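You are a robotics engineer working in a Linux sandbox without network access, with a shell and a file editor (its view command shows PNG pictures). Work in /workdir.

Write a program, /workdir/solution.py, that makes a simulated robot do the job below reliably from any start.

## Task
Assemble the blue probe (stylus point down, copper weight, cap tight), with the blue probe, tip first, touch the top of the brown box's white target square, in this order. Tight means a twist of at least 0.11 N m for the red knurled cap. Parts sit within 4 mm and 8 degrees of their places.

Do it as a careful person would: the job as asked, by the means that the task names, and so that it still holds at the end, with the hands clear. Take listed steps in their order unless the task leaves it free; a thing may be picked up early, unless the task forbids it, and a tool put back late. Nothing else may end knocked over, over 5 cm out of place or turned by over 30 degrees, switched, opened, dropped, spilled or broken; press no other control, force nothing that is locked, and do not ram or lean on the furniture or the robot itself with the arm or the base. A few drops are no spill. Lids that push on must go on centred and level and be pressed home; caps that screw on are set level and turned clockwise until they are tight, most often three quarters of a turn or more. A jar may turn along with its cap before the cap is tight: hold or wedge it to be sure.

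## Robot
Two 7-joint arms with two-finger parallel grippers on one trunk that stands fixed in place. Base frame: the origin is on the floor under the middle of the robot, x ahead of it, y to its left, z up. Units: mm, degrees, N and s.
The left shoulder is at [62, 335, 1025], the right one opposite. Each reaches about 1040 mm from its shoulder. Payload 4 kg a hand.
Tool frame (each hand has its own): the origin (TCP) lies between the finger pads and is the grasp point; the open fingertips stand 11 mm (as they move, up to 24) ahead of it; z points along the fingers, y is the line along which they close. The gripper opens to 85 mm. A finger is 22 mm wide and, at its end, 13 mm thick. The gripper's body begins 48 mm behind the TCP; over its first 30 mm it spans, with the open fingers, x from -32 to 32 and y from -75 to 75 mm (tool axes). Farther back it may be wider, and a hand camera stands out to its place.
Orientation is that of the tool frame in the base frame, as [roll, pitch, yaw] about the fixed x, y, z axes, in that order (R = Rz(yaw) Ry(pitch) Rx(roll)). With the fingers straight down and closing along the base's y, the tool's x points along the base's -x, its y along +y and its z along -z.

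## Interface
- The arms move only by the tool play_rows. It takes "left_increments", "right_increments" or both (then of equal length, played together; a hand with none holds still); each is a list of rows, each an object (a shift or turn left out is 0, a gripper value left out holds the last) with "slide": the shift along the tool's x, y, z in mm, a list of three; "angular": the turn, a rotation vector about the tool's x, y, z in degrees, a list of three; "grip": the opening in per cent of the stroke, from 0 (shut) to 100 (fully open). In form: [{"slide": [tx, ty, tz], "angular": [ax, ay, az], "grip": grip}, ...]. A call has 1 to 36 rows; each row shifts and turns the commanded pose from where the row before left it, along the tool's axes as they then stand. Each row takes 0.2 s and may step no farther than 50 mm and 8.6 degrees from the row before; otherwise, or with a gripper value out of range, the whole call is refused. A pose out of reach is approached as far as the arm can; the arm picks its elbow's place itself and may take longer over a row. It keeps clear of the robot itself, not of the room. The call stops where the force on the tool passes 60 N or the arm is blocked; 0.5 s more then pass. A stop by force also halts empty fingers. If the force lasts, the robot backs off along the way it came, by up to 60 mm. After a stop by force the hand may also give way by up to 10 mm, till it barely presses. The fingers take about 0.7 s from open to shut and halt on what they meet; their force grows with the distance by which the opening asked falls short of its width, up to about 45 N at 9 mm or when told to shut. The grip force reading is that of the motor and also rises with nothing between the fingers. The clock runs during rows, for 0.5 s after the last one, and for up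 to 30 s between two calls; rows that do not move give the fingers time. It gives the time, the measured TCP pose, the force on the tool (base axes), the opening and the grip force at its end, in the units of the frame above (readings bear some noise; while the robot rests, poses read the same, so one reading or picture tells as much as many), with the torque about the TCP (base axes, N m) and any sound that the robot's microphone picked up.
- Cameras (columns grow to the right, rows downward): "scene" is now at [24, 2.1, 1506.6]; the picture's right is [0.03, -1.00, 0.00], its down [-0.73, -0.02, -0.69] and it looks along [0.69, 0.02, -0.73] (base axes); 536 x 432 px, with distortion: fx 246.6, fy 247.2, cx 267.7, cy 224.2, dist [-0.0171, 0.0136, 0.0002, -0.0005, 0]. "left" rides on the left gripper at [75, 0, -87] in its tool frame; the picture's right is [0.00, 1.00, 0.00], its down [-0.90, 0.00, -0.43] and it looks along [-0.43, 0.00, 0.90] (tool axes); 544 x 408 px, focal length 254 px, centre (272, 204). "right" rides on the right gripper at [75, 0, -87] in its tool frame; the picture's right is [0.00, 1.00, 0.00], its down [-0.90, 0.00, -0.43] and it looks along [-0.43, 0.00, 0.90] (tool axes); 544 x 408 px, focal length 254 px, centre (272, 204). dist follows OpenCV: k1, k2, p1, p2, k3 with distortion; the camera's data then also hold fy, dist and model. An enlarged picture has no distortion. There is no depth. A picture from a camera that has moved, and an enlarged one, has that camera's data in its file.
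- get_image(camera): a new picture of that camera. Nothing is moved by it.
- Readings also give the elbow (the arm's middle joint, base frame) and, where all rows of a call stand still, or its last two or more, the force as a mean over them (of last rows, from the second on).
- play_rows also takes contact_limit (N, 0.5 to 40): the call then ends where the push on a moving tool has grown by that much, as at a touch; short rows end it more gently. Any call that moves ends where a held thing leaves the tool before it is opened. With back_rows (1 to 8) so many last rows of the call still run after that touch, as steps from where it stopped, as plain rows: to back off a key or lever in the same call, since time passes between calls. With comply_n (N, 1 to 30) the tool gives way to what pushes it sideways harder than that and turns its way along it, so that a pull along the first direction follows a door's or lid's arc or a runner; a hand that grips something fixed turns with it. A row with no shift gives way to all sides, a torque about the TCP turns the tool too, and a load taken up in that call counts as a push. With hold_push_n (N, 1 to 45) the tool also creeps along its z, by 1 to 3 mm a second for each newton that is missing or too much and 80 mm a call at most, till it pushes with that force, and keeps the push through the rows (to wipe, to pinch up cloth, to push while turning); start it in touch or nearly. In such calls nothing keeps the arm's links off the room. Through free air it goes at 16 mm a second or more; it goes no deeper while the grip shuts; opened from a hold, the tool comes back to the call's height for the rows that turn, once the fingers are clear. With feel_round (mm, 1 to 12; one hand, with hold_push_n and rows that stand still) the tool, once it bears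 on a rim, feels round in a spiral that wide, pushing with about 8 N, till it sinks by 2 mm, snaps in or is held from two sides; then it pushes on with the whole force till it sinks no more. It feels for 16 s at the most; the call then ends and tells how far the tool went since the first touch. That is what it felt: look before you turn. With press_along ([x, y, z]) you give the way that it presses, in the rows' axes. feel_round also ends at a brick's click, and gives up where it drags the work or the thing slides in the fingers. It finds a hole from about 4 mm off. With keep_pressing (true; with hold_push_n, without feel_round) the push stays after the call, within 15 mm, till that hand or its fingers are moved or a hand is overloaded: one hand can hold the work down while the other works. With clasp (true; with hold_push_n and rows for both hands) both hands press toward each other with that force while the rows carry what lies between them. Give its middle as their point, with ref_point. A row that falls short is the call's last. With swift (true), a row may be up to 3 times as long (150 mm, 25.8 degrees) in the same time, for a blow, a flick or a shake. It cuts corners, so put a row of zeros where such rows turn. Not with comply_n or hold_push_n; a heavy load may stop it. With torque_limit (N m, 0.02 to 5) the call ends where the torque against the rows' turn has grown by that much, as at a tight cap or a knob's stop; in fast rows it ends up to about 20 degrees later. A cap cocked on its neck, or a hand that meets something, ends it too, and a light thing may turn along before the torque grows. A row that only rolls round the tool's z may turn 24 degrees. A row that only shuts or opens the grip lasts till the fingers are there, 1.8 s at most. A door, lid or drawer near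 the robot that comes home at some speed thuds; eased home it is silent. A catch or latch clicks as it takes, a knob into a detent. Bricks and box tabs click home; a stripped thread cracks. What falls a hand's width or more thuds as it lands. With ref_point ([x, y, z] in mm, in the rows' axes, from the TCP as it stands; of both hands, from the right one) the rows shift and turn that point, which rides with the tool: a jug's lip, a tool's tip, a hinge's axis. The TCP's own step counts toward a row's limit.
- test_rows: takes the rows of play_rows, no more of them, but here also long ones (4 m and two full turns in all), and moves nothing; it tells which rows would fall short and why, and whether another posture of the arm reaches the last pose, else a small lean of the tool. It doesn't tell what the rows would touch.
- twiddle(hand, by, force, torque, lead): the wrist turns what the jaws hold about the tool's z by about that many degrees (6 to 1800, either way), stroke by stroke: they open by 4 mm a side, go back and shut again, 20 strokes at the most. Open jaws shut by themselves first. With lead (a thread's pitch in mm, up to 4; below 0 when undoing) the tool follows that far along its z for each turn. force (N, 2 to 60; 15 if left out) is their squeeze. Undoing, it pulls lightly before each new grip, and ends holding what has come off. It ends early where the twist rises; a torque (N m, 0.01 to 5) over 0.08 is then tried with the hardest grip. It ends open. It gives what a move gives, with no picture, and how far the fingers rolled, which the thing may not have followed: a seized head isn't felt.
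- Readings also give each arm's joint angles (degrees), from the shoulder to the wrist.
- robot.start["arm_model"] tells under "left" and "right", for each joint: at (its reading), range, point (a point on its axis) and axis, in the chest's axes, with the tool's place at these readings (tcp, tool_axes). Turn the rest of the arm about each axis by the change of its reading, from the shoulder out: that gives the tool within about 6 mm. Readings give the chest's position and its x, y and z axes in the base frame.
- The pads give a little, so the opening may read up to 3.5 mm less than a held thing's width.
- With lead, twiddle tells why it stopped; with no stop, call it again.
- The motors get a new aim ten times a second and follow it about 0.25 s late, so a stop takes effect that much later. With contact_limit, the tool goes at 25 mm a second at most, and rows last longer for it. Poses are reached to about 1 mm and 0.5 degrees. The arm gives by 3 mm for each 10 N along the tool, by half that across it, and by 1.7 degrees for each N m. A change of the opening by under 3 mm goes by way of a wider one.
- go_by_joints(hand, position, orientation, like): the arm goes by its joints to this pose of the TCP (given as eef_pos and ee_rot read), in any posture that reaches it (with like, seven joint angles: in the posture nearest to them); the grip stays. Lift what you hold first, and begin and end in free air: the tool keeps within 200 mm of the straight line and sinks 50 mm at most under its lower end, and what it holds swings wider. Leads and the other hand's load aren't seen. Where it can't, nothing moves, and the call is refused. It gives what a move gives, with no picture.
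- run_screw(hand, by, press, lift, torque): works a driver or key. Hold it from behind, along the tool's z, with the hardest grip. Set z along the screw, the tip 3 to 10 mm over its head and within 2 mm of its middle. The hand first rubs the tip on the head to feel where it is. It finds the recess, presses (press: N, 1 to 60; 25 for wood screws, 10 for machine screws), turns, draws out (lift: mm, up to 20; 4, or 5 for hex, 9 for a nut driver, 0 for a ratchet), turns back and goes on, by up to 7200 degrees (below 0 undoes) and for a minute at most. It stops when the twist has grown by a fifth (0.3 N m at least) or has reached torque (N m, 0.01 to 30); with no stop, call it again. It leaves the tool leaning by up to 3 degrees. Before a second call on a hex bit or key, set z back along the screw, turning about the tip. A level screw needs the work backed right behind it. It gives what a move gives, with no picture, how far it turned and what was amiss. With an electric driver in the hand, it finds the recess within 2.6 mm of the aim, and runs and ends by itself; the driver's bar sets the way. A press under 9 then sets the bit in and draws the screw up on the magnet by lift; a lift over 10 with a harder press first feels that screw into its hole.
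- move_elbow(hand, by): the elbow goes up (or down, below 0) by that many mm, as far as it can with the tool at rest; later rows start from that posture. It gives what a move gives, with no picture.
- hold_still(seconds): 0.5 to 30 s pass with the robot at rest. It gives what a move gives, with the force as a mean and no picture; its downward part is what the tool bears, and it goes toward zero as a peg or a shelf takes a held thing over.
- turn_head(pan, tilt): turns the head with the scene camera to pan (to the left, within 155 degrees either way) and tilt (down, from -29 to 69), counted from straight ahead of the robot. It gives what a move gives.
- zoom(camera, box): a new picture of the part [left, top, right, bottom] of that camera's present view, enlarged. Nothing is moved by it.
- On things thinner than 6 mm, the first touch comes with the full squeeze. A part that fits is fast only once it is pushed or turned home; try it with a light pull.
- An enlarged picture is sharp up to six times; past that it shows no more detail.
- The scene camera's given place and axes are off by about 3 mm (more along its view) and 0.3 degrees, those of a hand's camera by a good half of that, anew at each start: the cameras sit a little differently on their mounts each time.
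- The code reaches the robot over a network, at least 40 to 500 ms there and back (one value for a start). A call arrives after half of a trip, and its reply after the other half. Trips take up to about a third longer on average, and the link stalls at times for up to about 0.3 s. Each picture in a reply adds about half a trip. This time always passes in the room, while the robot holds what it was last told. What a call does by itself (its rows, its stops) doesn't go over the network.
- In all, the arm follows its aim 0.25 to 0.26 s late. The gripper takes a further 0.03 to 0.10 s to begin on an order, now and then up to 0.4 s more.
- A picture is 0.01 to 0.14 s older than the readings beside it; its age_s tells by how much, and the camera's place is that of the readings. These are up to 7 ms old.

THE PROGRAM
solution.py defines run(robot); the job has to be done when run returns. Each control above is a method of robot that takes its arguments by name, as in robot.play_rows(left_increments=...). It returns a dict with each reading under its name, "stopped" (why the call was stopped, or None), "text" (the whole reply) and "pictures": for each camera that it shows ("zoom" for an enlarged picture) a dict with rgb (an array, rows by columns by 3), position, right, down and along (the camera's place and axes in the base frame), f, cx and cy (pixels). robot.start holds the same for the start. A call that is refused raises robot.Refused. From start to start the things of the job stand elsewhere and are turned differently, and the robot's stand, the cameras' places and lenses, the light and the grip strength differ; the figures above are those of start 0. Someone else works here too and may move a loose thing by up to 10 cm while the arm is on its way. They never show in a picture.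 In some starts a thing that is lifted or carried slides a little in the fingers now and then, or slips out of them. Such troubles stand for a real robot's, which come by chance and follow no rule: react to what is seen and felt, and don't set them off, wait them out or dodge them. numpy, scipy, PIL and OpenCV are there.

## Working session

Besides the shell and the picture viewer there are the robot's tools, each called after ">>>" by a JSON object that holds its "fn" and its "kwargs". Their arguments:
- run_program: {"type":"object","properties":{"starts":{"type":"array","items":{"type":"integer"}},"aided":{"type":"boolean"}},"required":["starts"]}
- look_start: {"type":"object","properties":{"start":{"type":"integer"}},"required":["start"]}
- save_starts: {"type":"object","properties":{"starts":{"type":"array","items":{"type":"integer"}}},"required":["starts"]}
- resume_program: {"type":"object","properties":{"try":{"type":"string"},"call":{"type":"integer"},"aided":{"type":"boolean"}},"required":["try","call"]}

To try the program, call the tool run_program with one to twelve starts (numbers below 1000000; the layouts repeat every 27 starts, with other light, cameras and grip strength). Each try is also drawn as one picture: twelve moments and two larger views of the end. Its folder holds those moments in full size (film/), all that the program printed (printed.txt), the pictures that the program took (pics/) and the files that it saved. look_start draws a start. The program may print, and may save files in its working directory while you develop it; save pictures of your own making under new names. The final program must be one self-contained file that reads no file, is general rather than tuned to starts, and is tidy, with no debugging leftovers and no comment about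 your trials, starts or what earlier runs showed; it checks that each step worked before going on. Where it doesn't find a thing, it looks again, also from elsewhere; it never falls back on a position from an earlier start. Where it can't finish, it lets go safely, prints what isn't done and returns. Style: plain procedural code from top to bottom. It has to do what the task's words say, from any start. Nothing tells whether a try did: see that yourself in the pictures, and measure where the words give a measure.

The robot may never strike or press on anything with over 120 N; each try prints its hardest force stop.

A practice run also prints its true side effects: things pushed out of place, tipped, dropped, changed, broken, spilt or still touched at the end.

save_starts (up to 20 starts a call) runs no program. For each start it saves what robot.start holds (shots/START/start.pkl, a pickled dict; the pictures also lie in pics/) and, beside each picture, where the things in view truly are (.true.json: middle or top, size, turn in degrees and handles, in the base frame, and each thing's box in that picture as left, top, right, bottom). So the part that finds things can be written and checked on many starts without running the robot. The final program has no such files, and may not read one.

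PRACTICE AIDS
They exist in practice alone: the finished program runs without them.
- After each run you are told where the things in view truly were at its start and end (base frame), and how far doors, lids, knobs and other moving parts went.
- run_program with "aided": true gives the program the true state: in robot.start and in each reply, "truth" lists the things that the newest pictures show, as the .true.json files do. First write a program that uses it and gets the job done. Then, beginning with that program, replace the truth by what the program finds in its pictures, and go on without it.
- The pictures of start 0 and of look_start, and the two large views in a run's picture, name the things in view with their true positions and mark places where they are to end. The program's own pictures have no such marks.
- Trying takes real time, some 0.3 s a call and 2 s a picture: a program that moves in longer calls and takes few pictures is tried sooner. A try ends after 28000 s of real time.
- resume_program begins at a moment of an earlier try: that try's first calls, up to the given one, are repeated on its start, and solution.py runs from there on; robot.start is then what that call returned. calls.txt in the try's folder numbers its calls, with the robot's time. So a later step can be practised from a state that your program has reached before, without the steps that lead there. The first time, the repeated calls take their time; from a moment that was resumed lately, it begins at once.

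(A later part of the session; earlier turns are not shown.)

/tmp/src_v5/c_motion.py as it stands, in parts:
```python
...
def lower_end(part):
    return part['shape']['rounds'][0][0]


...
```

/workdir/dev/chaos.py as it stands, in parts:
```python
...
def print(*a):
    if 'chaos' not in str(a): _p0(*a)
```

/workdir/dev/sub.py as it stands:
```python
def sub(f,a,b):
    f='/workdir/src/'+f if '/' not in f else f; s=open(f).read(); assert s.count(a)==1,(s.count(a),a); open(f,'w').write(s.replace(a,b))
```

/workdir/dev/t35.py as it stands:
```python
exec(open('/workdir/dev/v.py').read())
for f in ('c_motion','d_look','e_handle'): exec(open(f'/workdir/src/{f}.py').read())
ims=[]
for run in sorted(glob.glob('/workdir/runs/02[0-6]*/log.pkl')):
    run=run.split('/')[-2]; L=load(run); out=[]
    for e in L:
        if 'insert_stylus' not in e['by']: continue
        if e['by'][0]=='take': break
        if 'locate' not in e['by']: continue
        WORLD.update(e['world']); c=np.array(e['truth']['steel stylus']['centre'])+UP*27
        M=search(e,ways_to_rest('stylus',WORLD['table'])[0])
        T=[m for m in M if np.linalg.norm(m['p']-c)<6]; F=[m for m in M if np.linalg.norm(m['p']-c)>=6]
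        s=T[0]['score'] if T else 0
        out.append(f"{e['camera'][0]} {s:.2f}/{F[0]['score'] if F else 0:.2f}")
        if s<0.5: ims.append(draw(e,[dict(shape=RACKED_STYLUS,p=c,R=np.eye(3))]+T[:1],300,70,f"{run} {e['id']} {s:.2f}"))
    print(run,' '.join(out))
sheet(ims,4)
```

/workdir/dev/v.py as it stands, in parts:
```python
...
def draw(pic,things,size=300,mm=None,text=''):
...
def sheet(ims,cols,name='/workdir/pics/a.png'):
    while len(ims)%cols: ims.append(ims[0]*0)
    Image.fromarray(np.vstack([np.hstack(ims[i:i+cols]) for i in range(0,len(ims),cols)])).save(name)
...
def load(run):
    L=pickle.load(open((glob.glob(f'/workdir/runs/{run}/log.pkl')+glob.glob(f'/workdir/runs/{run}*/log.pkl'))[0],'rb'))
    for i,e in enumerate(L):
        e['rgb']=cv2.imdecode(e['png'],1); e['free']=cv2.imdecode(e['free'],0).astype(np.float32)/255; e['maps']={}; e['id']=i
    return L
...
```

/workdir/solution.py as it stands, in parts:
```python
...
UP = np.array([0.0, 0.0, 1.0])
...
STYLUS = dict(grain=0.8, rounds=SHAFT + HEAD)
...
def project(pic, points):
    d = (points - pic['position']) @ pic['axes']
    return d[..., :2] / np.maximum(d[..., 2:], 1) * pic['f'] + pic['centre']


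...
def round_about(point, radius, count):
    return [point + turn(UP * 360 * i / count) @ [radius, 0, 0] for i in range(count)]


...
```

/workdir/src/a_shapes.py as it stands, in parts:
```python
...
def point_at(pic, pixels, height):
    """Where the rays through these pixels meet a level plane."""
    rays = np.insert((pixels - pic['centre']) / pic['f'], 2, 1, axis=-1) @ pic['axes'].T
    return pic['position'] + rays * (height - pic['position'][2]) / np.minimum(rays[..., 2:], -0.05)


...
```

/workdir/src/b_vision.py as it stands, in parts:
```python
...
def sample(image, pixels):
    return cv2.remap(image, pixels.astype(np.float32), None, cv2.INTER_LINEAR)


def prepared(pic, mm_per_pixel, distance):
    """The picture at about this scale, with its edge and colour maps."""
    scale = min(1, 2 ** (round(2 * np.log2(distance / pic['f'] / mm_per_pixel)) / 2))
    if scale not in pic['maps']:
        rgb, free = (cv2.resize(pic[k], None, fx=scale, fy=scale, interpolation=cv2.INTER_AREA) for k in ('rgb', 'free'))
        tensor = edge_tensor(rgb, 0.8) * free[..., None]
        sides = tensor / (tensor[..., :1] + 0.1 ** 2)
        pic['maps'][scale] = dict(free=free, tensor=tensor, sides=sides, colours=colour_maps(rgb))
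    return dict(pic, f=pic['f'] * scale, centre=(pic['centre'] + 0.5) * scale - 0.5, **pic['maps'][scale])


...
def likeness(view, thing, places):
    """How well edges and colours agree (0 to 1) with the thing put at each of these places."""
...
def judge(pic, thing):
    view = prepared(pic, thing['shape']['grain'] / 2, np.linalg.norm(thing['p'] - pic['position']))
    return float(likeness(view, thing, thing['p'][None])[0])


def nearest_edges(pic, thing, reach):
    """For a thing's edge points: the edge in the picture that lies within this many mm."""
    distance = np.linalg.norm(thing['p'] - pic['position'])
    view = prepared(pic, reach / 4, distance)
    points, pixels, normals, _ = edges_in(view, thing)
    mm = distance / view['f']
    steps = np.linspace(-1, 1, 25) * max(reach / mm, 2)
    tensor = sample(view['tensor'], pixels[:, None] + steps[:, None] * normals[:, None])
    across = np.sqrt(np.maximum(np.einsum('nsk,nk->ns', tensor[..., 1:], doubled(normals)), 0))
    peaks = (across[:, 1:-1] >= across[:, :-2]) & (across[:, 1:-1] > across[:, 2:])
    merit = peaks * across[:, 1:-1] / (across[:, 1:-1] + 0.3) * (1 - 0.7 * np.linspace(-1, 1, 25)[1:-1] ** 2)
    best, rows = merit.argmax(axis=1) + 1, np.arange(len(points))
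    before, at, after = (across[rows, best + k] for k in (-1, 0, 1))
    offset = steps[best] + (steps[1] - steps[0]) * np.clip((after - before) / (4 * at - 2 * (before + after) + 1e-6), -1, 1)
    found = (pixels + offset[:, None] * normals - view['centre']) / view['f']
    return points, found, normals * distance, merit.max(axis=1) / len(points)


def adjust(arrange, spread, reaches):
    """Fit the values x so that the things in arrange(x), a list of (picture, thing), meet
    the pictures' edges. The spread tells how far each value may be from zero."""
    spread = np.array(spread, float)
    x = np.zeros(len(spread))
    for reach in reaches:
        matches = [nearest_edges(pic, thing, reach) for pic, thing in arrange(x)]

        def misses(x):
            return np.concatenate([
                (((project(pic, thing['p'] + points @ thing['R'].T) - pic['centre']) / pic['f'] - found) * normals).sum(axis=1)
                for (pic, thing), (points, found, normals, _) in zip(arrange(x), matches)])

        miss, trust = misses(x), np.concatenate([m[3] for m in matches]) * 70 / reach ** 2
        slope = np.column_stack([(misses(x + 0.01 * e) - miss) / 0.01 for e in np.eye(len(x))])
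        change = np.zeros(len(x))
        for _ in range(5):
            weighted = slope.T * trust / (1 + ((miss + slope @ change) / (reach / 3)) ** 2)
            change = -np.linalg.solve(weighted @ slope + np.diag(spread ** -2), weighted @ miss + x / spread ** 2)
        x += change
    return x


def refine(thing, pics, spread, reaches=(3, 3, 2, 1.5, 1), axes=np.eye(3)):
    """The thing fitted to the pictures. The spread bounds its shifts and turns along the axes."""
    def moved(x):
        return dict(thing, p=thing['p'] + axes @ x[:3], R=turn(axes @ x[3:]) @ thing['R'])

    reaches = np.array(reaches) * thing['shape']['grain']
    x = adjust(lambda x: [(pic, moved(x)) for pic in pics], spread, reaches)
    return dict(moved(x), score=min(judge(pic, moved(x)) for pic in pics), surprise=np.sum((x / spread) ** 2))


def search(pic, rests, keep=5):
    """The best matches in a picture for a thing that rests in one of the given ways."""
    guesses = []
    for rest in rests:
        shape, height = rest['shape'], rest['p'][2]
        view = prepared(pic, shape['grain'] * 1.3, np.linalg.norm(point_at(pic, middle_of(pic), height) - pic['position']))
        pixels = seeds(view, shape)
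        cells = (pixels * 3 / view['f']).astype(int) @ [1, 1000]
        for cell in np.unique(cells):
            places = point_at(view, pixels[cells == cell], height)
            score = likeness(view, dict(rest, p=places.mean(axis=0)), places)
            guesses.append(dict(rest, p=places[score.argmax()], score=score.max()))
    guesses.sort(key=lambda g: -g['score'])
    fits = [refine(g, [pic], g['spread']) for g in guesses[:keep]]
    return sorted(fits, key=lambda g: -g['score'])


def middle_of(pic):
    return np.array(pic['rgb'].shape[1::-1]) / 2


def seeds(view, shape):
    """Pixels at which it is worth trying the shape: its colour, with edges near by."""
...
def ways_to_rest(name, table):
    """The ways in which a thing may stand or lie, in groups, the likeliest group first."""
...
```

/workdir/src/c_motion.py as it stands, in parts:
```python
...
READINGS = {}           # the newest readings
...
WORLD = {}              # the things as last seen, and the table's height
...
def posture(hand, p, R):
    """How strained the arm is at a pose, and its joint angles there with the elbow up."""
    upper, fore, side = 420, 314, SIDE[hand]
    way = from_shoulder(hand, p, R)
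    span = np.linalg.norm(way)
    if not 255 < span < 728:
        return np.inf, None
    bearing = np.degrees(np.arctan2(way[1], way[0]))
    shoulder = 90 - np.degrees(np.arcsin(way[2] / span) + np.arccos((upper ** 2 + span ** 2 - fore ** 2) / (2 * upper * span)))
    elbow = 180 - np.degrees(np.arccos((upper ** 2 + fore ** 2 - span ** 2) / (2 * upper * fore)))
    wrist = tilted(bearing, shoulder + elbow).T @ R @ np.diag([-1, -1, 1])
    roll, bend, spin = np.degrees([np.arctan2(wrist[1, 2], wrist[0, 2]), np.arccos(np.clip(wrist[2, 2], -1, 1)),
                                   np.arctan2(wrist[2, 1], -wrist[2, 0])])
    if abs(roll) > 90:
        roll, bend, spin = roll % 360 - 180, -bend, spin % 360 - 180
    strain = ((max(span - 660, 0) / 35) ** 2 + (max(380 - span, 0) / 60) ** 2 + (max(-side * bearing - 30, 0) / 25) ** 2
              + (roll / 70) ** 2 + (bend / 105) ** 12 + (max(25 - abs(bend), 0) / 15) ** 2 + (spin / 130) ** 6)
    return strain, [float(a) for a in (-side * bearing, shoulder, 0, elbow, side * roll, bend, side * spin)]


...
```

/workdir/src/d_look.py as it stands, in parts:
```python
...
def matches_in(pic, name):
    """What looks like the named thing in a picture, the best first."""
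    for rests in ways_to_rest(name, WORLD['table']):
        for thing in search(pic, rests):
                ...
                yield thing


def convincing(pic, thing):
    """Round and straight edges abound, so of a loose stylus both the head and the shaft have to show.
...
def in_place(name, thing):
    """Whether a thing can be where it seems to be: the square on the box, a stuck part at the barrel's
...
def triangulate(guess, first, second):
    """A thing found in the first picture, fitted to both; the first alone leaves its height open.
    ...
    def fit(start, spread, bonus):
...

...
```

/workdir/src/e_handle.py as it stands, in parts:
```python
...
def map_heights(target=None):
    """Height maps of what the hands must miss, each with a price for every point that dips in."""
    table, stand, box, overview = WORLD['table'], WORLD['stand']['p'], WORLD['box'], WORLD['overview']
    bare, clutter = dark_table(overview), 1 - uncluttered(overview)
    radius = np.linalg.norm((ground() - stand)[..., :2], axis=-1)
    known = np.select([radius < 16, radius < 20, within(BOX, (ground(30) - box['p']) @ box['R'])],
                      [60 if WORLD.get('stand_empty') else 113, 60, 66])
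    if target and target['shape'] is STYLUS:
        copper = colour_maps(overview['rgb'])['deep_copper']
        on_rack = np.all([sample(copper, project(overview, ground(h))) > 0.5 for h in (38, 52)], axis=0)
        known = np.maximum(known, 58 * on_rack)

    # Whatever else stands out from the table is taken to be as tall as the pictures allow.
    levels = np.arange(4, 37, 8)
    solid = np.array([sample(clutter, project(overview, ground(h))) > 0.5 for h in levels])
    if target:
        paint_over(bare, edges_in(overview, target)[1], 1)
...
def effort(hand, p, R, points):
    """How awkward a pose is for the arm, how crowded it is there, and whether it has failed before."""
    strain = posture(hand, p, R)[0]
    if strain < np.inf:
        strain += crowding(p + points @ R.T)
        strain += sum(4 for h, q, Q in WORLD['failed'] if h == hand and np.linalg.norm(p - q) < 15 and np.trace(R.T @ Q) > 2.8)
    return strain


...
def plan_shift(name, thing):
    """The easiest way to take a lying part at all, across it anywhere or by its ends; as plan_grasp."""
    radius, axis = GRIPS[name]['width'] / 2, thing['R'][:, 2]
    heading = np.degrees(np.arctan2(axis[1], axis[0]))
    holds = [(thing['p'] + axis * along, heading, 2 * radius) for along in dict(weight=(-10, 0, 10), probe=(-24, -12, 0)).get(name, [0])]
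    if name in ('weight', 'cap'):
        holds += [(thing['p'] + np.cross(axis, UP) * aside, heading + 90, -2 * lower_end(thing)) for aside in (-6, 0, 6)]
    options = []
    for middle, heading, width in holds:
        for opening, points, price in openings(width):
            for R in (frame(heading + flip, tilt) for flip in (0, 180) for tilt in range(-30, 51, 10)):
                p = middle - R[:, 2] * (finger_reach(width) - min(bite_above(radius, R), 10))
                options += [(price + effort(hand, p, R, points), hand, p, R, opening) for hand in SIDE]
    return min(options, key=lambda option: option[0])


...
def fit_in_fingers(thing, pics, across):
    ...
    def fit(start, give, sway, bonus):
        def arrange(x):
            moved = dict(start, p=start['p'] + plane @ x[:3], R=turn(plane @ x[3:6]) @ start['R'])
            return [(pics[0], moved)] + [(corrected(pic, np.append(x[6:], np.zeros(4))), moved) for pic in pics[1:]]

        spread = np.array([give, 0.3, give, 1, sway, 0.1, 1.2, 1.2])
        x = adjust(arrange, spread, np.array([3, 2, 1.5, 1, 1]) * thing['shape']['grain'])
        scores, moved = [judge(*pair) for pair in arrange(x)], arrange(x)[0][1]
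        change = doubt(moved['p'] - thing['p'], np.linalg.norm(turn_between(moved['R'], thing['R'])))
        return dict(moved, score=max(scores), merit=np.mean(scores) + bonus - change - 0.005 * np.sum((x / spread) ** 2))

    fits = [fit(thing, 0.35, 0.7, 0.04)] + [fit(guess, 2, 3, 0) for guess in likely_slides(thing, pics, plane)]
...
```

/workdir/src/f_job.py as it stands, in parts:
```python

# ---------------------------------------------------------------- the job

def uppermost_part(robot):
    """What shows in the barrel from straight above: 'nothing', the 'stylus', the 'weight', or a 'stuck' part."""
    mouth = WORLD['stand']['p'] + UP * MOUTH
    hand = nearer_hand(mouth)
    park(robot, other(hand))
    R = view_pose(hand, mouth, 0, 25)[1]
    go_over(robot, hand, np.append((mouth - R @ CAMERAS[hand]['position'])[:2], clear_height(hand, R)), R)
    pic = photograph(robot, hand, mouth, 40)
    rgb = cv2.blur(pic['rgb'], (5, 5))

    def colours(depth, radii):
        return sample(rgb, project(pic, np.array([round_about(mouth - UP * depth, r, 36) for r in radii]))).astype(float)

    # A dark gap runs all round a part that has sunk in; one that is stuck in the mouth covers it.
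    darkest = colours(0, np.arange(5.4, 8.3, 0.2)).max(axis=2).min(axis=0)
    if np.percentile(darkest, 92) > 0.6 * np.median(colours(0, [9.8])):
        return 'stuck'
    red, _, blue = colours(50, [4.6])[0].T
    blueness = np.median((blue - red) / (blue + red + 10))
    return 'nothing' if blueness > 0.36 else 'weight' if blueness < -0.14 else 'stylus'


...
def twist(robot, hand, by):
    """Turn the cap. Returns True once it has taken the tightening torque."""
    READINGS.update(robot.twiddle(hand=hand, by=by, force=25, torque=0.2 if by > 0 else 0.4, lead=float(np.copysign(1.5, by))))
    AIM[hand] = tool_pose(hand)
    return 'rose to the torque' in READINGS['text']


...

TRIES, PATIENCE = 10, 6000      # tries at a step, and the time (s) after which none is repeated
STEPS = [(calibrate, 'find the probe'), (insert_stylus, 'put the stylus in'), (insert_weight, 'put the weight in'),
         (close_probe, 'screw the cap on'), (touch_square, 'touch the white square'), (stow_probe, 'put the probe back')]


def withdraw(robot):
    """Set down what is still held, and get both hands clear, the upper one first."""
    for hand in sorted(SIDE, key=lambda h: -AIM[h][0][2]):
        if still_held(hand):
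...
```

View /workdir/pics/a.png

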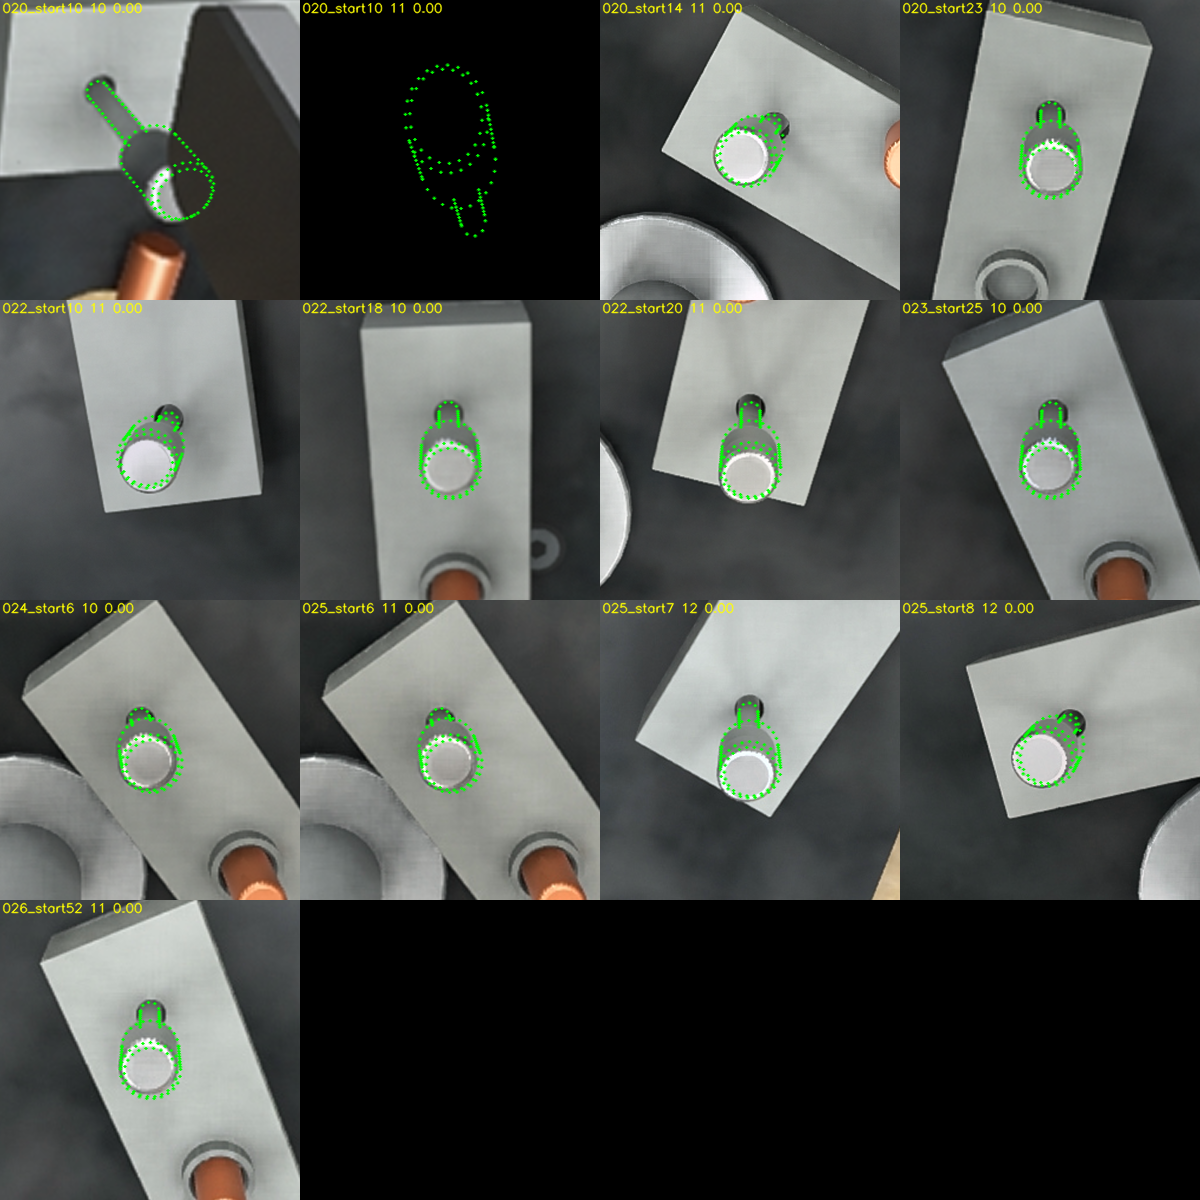

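```bash
cd /workdir; python - <<'EOF'
exec(open('/workdir/dev/sub.py').read())
s=open('/workdir/src/b_vision.py').read()
a=s.index('def search('); b=s.index('def middle_of(')
s=s[:a]+'''def search(pic, rests, keep=8):
    """The best matches in a picture for a thing that rests in one of the given ways."""
    guesses = []
    for rest in rests:
        grain, height = rest['shape']['grain'], rest['p'][2]
        distance = np.linalg.norm(point_at(pic, middle_of(pic), height) - pic['position'])
        view = prepared(pic, grain * 1.3, distance)
        pixels = seeds(view, rest['shape'])
        cells = (pixels * 4 / view['f']).astype(int) @ [1, 1000]
        for cell in np.unique(cells):
            places = point_at(view, pixels[cells == cell], height)
            score = likeness(view, dict(rest, p=places.mean(axis=0)), places)
            for _ in range(3):
                guesses.append(dict(rest, p=places[score.argmax()], score=score.max()))
                score[np.linalg.norm(places - guesses[-1]['p'], axis=1) < 5 * grain] = -1
    guesses.sort(key=lambda guess: -guess['score'])
    fits = [refine(guess, [pic], guess['spread']) for guess in guesses[:keep]]
    return sorted(fits, key=lambda fit: -fit['score'])


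'''+s[b:]
open('/workdir/src/b_vision.py','w').write(s)
EOF
python dev/t35.py
```

```text
020_start10 s 0.68/0.47 r 0.00/0.41 l 0.00/0.32 r 0.69/0.37
020_start14 s 0.74/0.52 r 0.66/0.37 r 0.72/0.41
020_start15 s 0.74/0.51 l 0.68/0.35 l 0.62/0.38
020_start23 s 0.76/0.46 r 0.71/0.38 r 0.66/0.31
022_start10 s 0.67/0.47 r 0.70/0.42 r 0.70/0.61
022_start16 s 0.75/0.45 r 0.66/0.39 r 0.65/0.33
022_start17 s 0.77/0.51 r 0.68/0.41 r 0.61/0.40
022_start18 s 0.76/0.41 r 0.65/0.38 r 0.64/0.29
022_start19 s 0.78/0.50 l 0.74/0.31 l 0.65/0.29
022_start20 s 0.77/0.47 l 0.68/0.32 l 0.72/0.50
023_start21 
023_start24 s 0.54/0.49 r 0.69/0.40 r 0.67/0.32
023_start25 s 0.75/0.43 r 0.70/0.37 r 0.65/0.31
023_start26 s 0.73/0.43 l 0.67/0.39 l 0.72/0.33
024_start21 s 0.76/0.52 l 0.69/0.34 l 0.65/0.45
024_start4 s 0.75/0.51 l 0.78/0.55 l 0.71/0.25
024_start6 s 0.76/0.61 l 0.66/0.29 l 0.71/0.32
025_start3 s 0.76/0.55 r 0.72/0.37 r 0.63/0.33
025_start6 s 0.75/0.61 l 0.57/0.33 l 0.74/0.33
025_start7 s 0.74/0.41 l 0.71/0.31 l 0.70/0.67
025_start8 s 0.73/0.48 l 0.63/0.33 l 0.71/0.48
026_start28 s 0.60/0.49 l 0.67/0.39 l 0.60/0.39
026_start37 s 0.60/0.33 r 0.68/0.39 r 0.74/0.61
026_start49 s 0.78/0.72 r 0.65/0.41 r 0.69/0.39
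026_start52 s 0.77/0.46 r 0.74/0.36 r 0.66/0.38 r 0.71/0.32
```

```bash
cd /workdir; (timeout 560 python dev/t23.py '02[0236]_start[12]*' 2>&1 | cut -c1-150)
```

```text
020_start10 stylus no guess
020_start10 22 stylus  score 0.69 err [-0.8  0.2  0.5] grasp 0.0 left open 32 z[ 0.3  -0.17 -0.94] shift nan
020_start10 31 weight lying score 0.66 err [0.1 0.2 0.3] grasp 2.9 right open 32 z[ 0.07  0.17 -0.98] shift 0.1
020_start10 39 weight lying score 0.69 err [ 69.  -71.9   0.3] grasp 2.6 right open 32 z[ 0.06  0.16 -0.98] shift 0.1
020_start10 45 weight lying score 0.75 err [-0.2  0.1  0.3] grasp 3.2 left open 32 z[ 0.15  0.08 -0.99] shift 0.0
020_start10 51 weight lying score 0.74 err [-0.2 -0.   0.2] grasp 3.3 left open 32 z[ 0.15  0.08 -0.99] shift 0.0
020_start10 57 weight lying score 0.73 err [-0.   0.2  0.3] grasp 3.3 left open 32 z[ 0.15  0.08 -0.99] shift 0.0
020_start10 65 cap  score 0.94 err [0.4 0.3 1. ] grasp 0.0 left open 49 z[ 0.17 -0.03 -0.98] shift nan
020_start14 12 stylus  score 0.68 err [-0.   0.7  0.8] grasp 0.0 left open 32 z[ 0.3  -0.17 -0.94] shift nan
020_start14 21 weight  score 0.76 err [-0.2  0.6 -2.9] grasp 0.0 left open 32 z[ 0.3  -0.17 -0.94] shift nan
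020_start14 29 cap  score 0.93 err [-0.2 -0.1  1.2] grasp 0.1 left open 49 z[ 0.16 -0.06 -0.98] shift nan
020_start15 12 stylus  score 0.61 err [ 0.7 -0.3  0.3] grasp 0.1 left open 32 z[ 0.26 -0.22 -0.94] shift nan
020_start15 21 weight  score 0.83 err [-0.   0.5  0.3] grasp 0.2 left open 32 z[ 0.17 -0.3  -0.94] shift nan
020_start15 29 cap  score 0.94 err [-0.2  0.3  0.7] grasp 0.0 right open 49 z[ 0.16  0.06 -0.98] shift nan
020_start23 12 stylus  score 0.68 err [0.3 0.5 0.3] grasp 0.0 left open 32 z[ 0.22 -0.26 -0.94] shift nan
020_start23 23 weight lying score 0.70 err [-0.2 -0.1  0.1] grasp 0.0 right open 32 z[ 0.  0. -1.] shift 0.0
020_start23 31 cap  score 0.94 err [ 0.5 -0.2  0.8] grasp 0.0 right open 49 z[ 0.15  0.09 -0.98] shift nan
022_start10 12 stylus  score 0.70 err [-0.7  0.3  0.3] grasp 0.0 left open 32 z[ 0.3  -0.17 -0.94] shift nan
022_start10 21 weight lying score 0.66 err [0.3 0.5 0.1] grasp 3.0 right open 32 z[ 0.07  0.18 -0.98] shift 0.1
022_start10 29 cap  score 0.94 err [0.1 0.5 0.8] grasp 0.0 left open 49 z[ 0.17 -0.03 -0.98] shift nan
022_start16 12 stylus  score 0.66 err [-1.2  0.2  0.4] grasp 0.0 left open 32 z[ 0.22 -0.26 -0.94] shift nan
022_start16 21 weight  score 0.84 err [-0.1 -0.1  0.4] grasp 0.0 right open 32 z[ 0.32  0.12 -0.94] shift nan
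022_start16 29 cap  score 0.93 err [ 0.5 -0.4  0.9] grasp 0.1 right open 49 z[ 0.16  0.06 -0.98] shift nan
022_start17 12 stylus  score 0.57 err [0.3 0.5 0.4] grasp 0.0 right open 32 z[ 0.3   0.17 -0.94] shift nan
022_start17 21 weight  score 0.85 err [0.2 0.4 0.4] grasp 0.1 right open 32 z[ 0.3   0.17 -0.94] shift nan
022_start17 29 cap  score 0.94 err [ 0.6 -0.3  0.9] grasp 0.0 left open 49 z[ 0.16 -0.06 -0.98] shift nan
022_start18 12 stylus  score 0.63 err [-0.1  0.2  0.4] grasp 0.0 right open 32 z[ 0.34  0.06 -0.94] shift nan
022_start18 21 weight  score 0.85 err [0.1 0.2 0.4] grasp 0.0 right open 32 z[ 0.34  0.06 -0.94] shift nan
022_start18 29 cap  score 0.93 err [ 0.4 -0.2  0.9] grasp 0.2 right open 49 z[ 0.11  0.13 -0.98] shift nan
022_start19 12 stylus  score 0.65 err [0.4 0.4 0.5] grasp 0.0 left open 32 z[ 0.26 -0.22 -0.94] shift nan
022_start19 25 weight  score 0.87 err [-0.6 -0.1  0.5] grasp 0.0 left open 32 z[ 0.22 -0.26 -0.94] shift nan
022_start19 31 weight lying score 0.78 err [ 0.1 -0.3  0.2] grasp 3.2 left open 32 z[ 0. -0. -1.] shift 3.1
022_start19 39 cap  score 0.93 err [-0.6 -0.4  1. ] grasp 0.1 right open 49 z[ 0.06  0.16 -0.98] shift nan
022_start20 12 stylus  score 0.66 err [0.2 0.8 0.8] grasp 0.0 left open 32 z[ 0.3  -0.17 -0.94] shift nan
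022_start20 21 weight  score 0.83 err [-0.1 -0.   0.7] grasp 0.0 left open 32 z[ 0.26 -0.22 -0.94] shift nan
022_start20 29 cap  score 0.93 err [-0.1  0.4  1.3] grasp 0.0 left open 49 z[ 0.11 -0.13 -0.98] shift nan
023_start24 12 stylus  score 0.65 err [0.7 0.2 0.2] grasp 0.0 right open 32 z[ 0.3   0.17 -0.94] shift nan
023_start24 21 weight  score 0.85 err [0.6 0.3 0.2] grasp 0.1 right open 32 z[ 0.22  0.26 -0.94] shift nan
023_start24 29 cap  score 0.94 err [ 0.1 -0.3  0.7] grasp 0.0 right open 49 z[ 0.09  0.15 -0.98] shift nan
023_start25 12 stylus  score 0.65 err [0.5 0.6 0.6] grasp 0.0 right open 32 z[ 0.3   0.17 -0.94] shift nan
023_start25 21 weight  score 0.85 err [-0.2  0.3  0.5] grasp 0.0 right open 32 z[ 0.32  0.12 -0.94] shift nan
023_start25 29 cap  score 0.94 err [11.7 62.7  1. ] grasp 0.0 right open 49 z[ 0.09  0.15 -0.98] shift nan
023_start25 34 cap  score 0.93 err [-0.2  0.1  1.1] grasp 0.0 right open 49 z[ 0.15  0.09 -0.98] shift nan
023_start26 12 stylus  score 0.66 err [-0.2  0.9  0.6] grasp 0.0 left open 32 z[ 0.3  -0.17 -0.94] shift nan
023_start26 21 weight  score 0.84 err [ 0.4 -0.1  0.6] grasp 0.0 right open 32 z[ 0.3   0.17 -0.94] shift nan
023_start26 29 cap  score 0.94 err [0.3 0.3 1. ] grasp 0.1 left open 49 z[ 0.12 -0.32 -0.94] shift nan
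026_start28 13 stylus  score 0.58 err [-0.4  0.4  0.7] grasp 0.0 left open 32 z[ 0.26 -0.22 -0.94] shift nan
026_start28 23 weight  score 0.74 err [-0.1  0.5 -0.3] grasp 0.1 left open 32 z[ 0.22 -0.26 -0.94] shift nan
026_start28 33 cap  score 0.92 err [0.  0.3 1.1] grasp 1.5 left open 49 z[ 0.13 -0.11 -0.98] shift nan
```

```bash
cd /workdir; cat > dev/t36.py <<'EOF'
exec(open('/workdir/dev/v.py').read())
for f in ('c_motion','d_look','e_handle'): exec(open(f'/workdir/src/{f}.py').read())
L=load('020_start14'); v=L[19:21]; WORLD.update(L[21]['world']); print(L[21]['truth']['copper weight'],WORLD['table'])
for gi,g in enumerate(ways_to_rest('weight',WORLD['table'])):
    for m in search(v[0],g): print(gi,np.round(m['p'],1),round(m['score'],2),np.round(m['R'][:,2],2),convincing(v[0],m),in_place('weight',m))
g=next(matches_in(v[0],'weight')); t=triangulate(g,*v); print(t['p'],t['score'],t['merit'],t['R'][:,2])
u=dict(t,p=np.array(L[21]['truth']['copper weight']['centre'],float),R=np.eye(3))
sheet([draw(p,[x],400,45) for x in (t,u) for p in v],4)
EOF
python dev/t36.py
```

```text
{'name': 'copper weight', 'centre': [682.0, -37.0, 844.0], 'size': [14.0, 14.0, 28.0], 'yaw': -44.0, 'tilt': 0, 'foot_top_z': [830.0, 858.0]} 800.778909393321
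0 [681.8 -36.5 844.8] 0.79 [0. 0. 1.] True True
0 [677.7 -41.8 814.8] 0.67 [ 0. -0.  1.] True True
0 [677.7 -42.6 814.8] 0.48 [ 0. -0.  1.] True True
0 [687.8 -27.6 874.8] 0.46 [-0.  0.  1.] True True
0 [685.  -32.8 844.8] 0.38 [-0.  0.  1.] True True
0 [684.6 -29.  874.8] 0.22 [-0.  0.  1.] True True
0 [685.8 -37.5 867.6] 0.16 [-0.22  0.98 -0.  ] True True
0 [687.  -37.4 867.6] 0.14 [-0.49  0.87 -0.  ] True True
1 [673.9 -46.2 823.5] 0.58 [0.38 0.4  0.83] True True
1 [679.2 -40.3 827. ] 0.52 [0.26 0.4  0.88] True True
1 [673.8 -42.6 827.3] 0.49 [0.43 0.13 0.89] True True
1 [675.2 -46.3 819.3] 0.44 [0.24 0.36 0.9 ] True True
1 [683.  -36.5 828.1] 0.41 [-0.34 -0.33  0.88] True True
1 [673.5 -40.5 824.7] 0.41 [ 0.45 -0.02  0.89] True True
1 [682.8 -36.7 827.2] 0.41 [-0.35 -0.32  0.88] True True
1 [680.5 -35.3 827.8] 0.33 [-0.1  -0.45  0.89] True True
[681.80619277 -36.40102373 841.13148692] 0.75942549940542 0.75942549940542 [0.00334383 0.0010882  0.99999382]
```

View /workdir/pics/a.png

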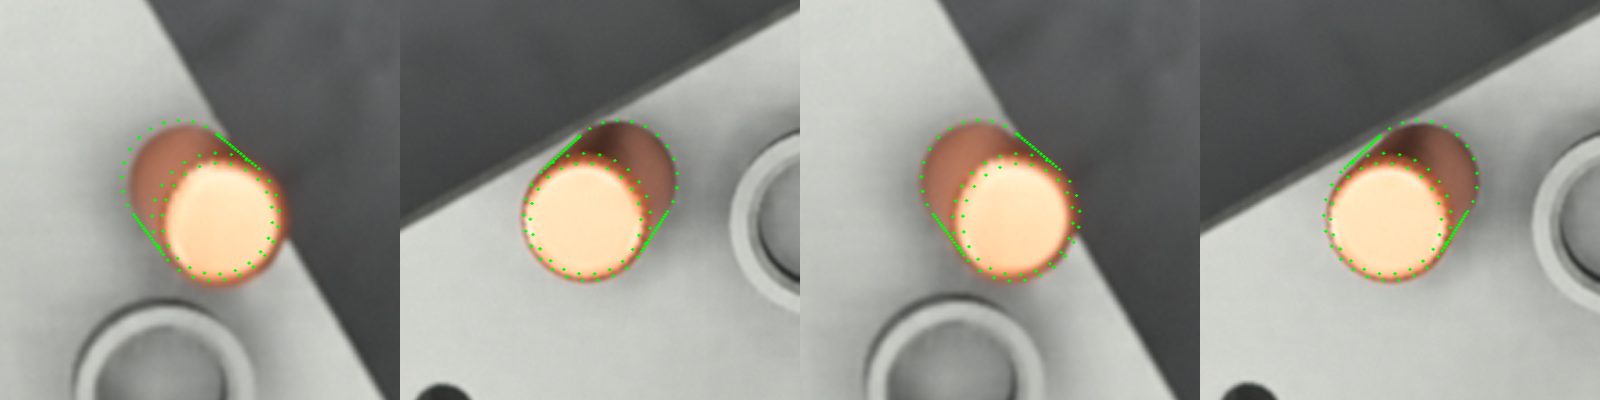

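```bash
cd /workdir; python - <<'EOF'
exec(open('/workdir/dev/sub.py').read())
sub('b_vision.py',"""        rgb, free = (cv2.resize(pic[k], None, fx=scale, fy=scale, interpolation=cv2.INTER_AREA) for k in ('rgb', 'free'))
""","""        rgb, free = (cv2.resize(pic[key], None, fx=scale, fy=scale, interpolation=cv2.INTER_AREA)
                     for key in ('rgb', 'free'))
""")
sub('b_vision.py',"""    offset = steps[best] + (steps[1] - steps[0]) * np.clip((after - before) / (4 * at - 2 * (before + after) + 1e-6), -1, 1)
""","""    summit = np.clip((after - before) / (4 * at - 2 * (before + after) + 1e-6), -1, 1)
    offset = steps[best] + (steps[1] - steps[0]) * summit
""")
sub('b_vision.py',"""def adjust(arrange, spread, reaches):""","""def edge_misses(pic, thing, match):
    \"\"\"By how many mm a thing's edge points miss the edges that were found for them.\"\"\"
    points, found, normals, _ = match
    seen = (project(pic, thing['p'] + points @ thing['R'].T) - pic['centre']) / pic['f']
    return ((seen - found) * normals).sum(axis=1)


def adjust(arrange, spread, reaches):""")
sub('b_vision.py',"""            return np.concatenate([
                (((project(pic, thing['p'] + points @ thing['R'].T) - pic['centre']) / pic['f'] - found) * normals).sum(axis=1)
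                for (pic, thing), (points, found, normals, _) in zip(arrange(x), matches)])
""","""            return np.concatenate([edge_misses(*pair, match) for pair, match in zip(arrange(x), matches)])
""")
sub('b_vision.py',"    return dict(moved(x), score=min(judge(pic, moved(x)) for pic in pics), surprise=np.sum((x / spread) ** 2))","    return dict(moved(x), score=min(judge(pic, moved(x)) for pic in pics))")
sub('c_motion.py',"""    shoulder = 90 - np.degrees(np.arcsin(way[2] / span) + np.arccos((upper ** 2 + span ** 2 - fore ** 2) / (2 * upper * span)))
""","""    lift = np.arcsin(way[2] / span) + np.arccos((upper ** 2 + span ** 2 - fore ** 2) / (2 * upper * span))
    shoulder = 90 - np.degrees(lift)
""")
sub('e_handle.py',"""        strain += sum(4 for h, q, Q in WORLD['failed'] if h == hand and np.linalg.norm(p - q) < 15 and np.trace(R.T @ Q) > 2.8)
""","""        strain += sum(4 for arm, q, Q in WORLD['failed']
                      if arm == hand and np.linalg.norm(p - q) < 15 and np.trace(R.T @ Q) > 2.8)
""")
sub('e_handle.py',"""    holds = [(thing['p'] + axis * along, heading, 2 * radius) for along in dict(weight=(-10, 0, 10), probe=(-24, -12, 0)).get(name, [0])]
    if name in ('weight', 'cap'):
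        holds += [(thing['p'] + np.cross(axis, UP) * aside, heading + 90, -2 * lower_end(thing)) for aside in (-6, 0, 6)]
""","""    alongs = dict(weight=(-10, 0, 10), probe=(-24, -12, 0)).get(name, [0])
    holds = [(thing['p'] + axis * along, heading, 2 * radius) for along in alongs]
    if name in ('weight', 'cap'):
        length = -2 * lower_end(thing)
        holds += [(thing['p'] + np.cross(axis, UP) * aside, heading + 90, length) for aside in (-6, 0, 6)]
""")
sub('e_handle.py',"""        return dict(moved, score=max(scores), merit=np.mean(scores) + bonus - change - 0.005 * np.sum((x / spread) ** 2))
""","""        merit = np.mean(scores) + bonus - change - 0.005 * np.sum((x / spread) ** 2)
        return dict(moved, score=max(scores), merit=merit)
""")
sub('e_handle.py',"""    if target and target['shape'] is STYLUS:
        copper""","""    if target and target['shape'] is STYLUS:                # it may lie beside the standing weight
        copper""")
sub('f_job.py',"""        return sample(rgb, project(pic, np.array([round_about(mouth - UP * depth, r, 36) for r in radii]))).astype(float)
""","""        rings = np.array([round_about(mouth - UP * depth, radius, 36) for radius in radii])
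        return sample(rgb, project(pic, rings)).astype(float)
""")
sub('f_job.py',"""    READINGS.update(robot.twiddle(hand=hand, by=by, force=25, torque=0.2 if by > 0 else 0.4, lead=float(np.copysign(1.5, by))))
""","""    torque, lead = (TIGHT, PITCH) if by > 0 else (2 * TIGHT, -PITCH)
    READINGS.update(robot.twiddle(hand=hand, by=by, force=25, torque=torque, lead=lead))
""")
sub('f_job.py',"""# ---------------------------------------------------------------- the job

""","""# ---------------------------------------------------------------- the job

TIGHT, PITCH = 0.2, 1.5         # the cap's torque in N m, well over the 0.11 asked for, and its thread's pitch
TRIES, PATIENCE = 10, 6000      # the tries at a step, and the time in s after which none is repeated


""")
sub('f_job.py',"""TRIES, PATIENCE = 10, 6000      # tries at a step, and the time (s) after which none is repeated
STEPS = [(calibrate, 'find the probe'), (insert_stylus, 'put the stylus in'), (insert_weight, 'put the weight in'),
         (close_probe, 'screw the cap on'), (touch_square, 'touch the white square'), (stow_probe, 'put the probe back')]
""","""STEPS = [(calibrate, 'find the probe'),
         (insert_stylus, 'put the stylus in'),
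         (insert_weight, 'put the weight in'),
         (close_probe, 'screw the cap on'),
         (touch_square, 'touch the white square'),
         (stow_probe, 'put the probe back')]
""")
sub('f_job.py',"""    red, _, blue = colours(50, [4.6])[0].T
""","""
    # Deep down shows the blue wall, the copper weight or the grey stylus.
    red, _, blue = colours(50, [4.6])[0].T
""")
EOF
./build.sh final; awk 'length>120' solution.py; grep -n surprise solution.py; python -m pyflakes solution.py 2>/dev/null || python - <<'EOF'
import ast,re
s=open('/workdir/solution.py').read(); t=ast.parse(s)
for n in t.body:
    names=[n.name] if isinstance(n,(ast.FunctionDef,ast.ClassDef)) else [x.id for g in getattr(n,'targets',[]) for x in ast.walk(g) if isinstance(x,ast.Name)]
    for k in names:
        if len(re.findall(r'\b'+k+r'\b',s))<2: print('unused',k)
EOF
python dev/t23.py '026_start3*' | cut -c1-150; grep -n -i "start\b\|trial\|debug\|truth" solution.py | cut -c1-130
```

```text
1567 solution.py
026_start37 13 stylus  score 0.72 err [-0.6  0.4  0.1] grasp 0.0 left open 32 z[ 0.3  -0.17 -0.94] shift nan
026_start37 23 weight lying score 0.71 err [ 0.3  0.4 -0.1] grasp 2.5 right open 32 z[ 0.06  0.16 -0.99] shift 0.1
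026_start37 32 cap  score 0.94 err [0.1 0.3 0.6] grasp 0.0 left open 49 z[ 0.17 -0.03 -0.98] shift nan
598:    READINGS.update(robot.start)
600:    for camera, picture in robot.start['pictures'].items():
784:def leaning_start(guess, first, second):
794:    return max(starts, key=lambda start: start['merit'])
802:    def fit(start, spread, bonus):
803:        thing = refine(start, [first, second], spread)
813:        fits.append(fit(leaning_start(guess, first, second), (5, 5, 5, 8, 8, 8), -0.03))
864:    start = np.median([thing['p'] for thing in rough], axis=0)
868:        return [(corrected(pic, errors[hand]), dict(guess, p=start + x[:3])) for hand, pic in shots]
874:    stand = WORLD['stand'] = dict(guess, p=start + x[:3])
1051:        start = next((place for place in behind if np.linalg.norm((body - place)[:, :2], axis=1).min() > 20), None)
1052:        if start is None:
1058:            p = start - R[:, 2] * finger_reach(0) + UP * 8 * abs(R[2, 0])
1229:    def fit(start, give, sway, bonus):
1231:            moved = dict(start, p=start['p'] + plane @ x[:3], R=turn(plane @ x[3:6]) @ start['R'])
```

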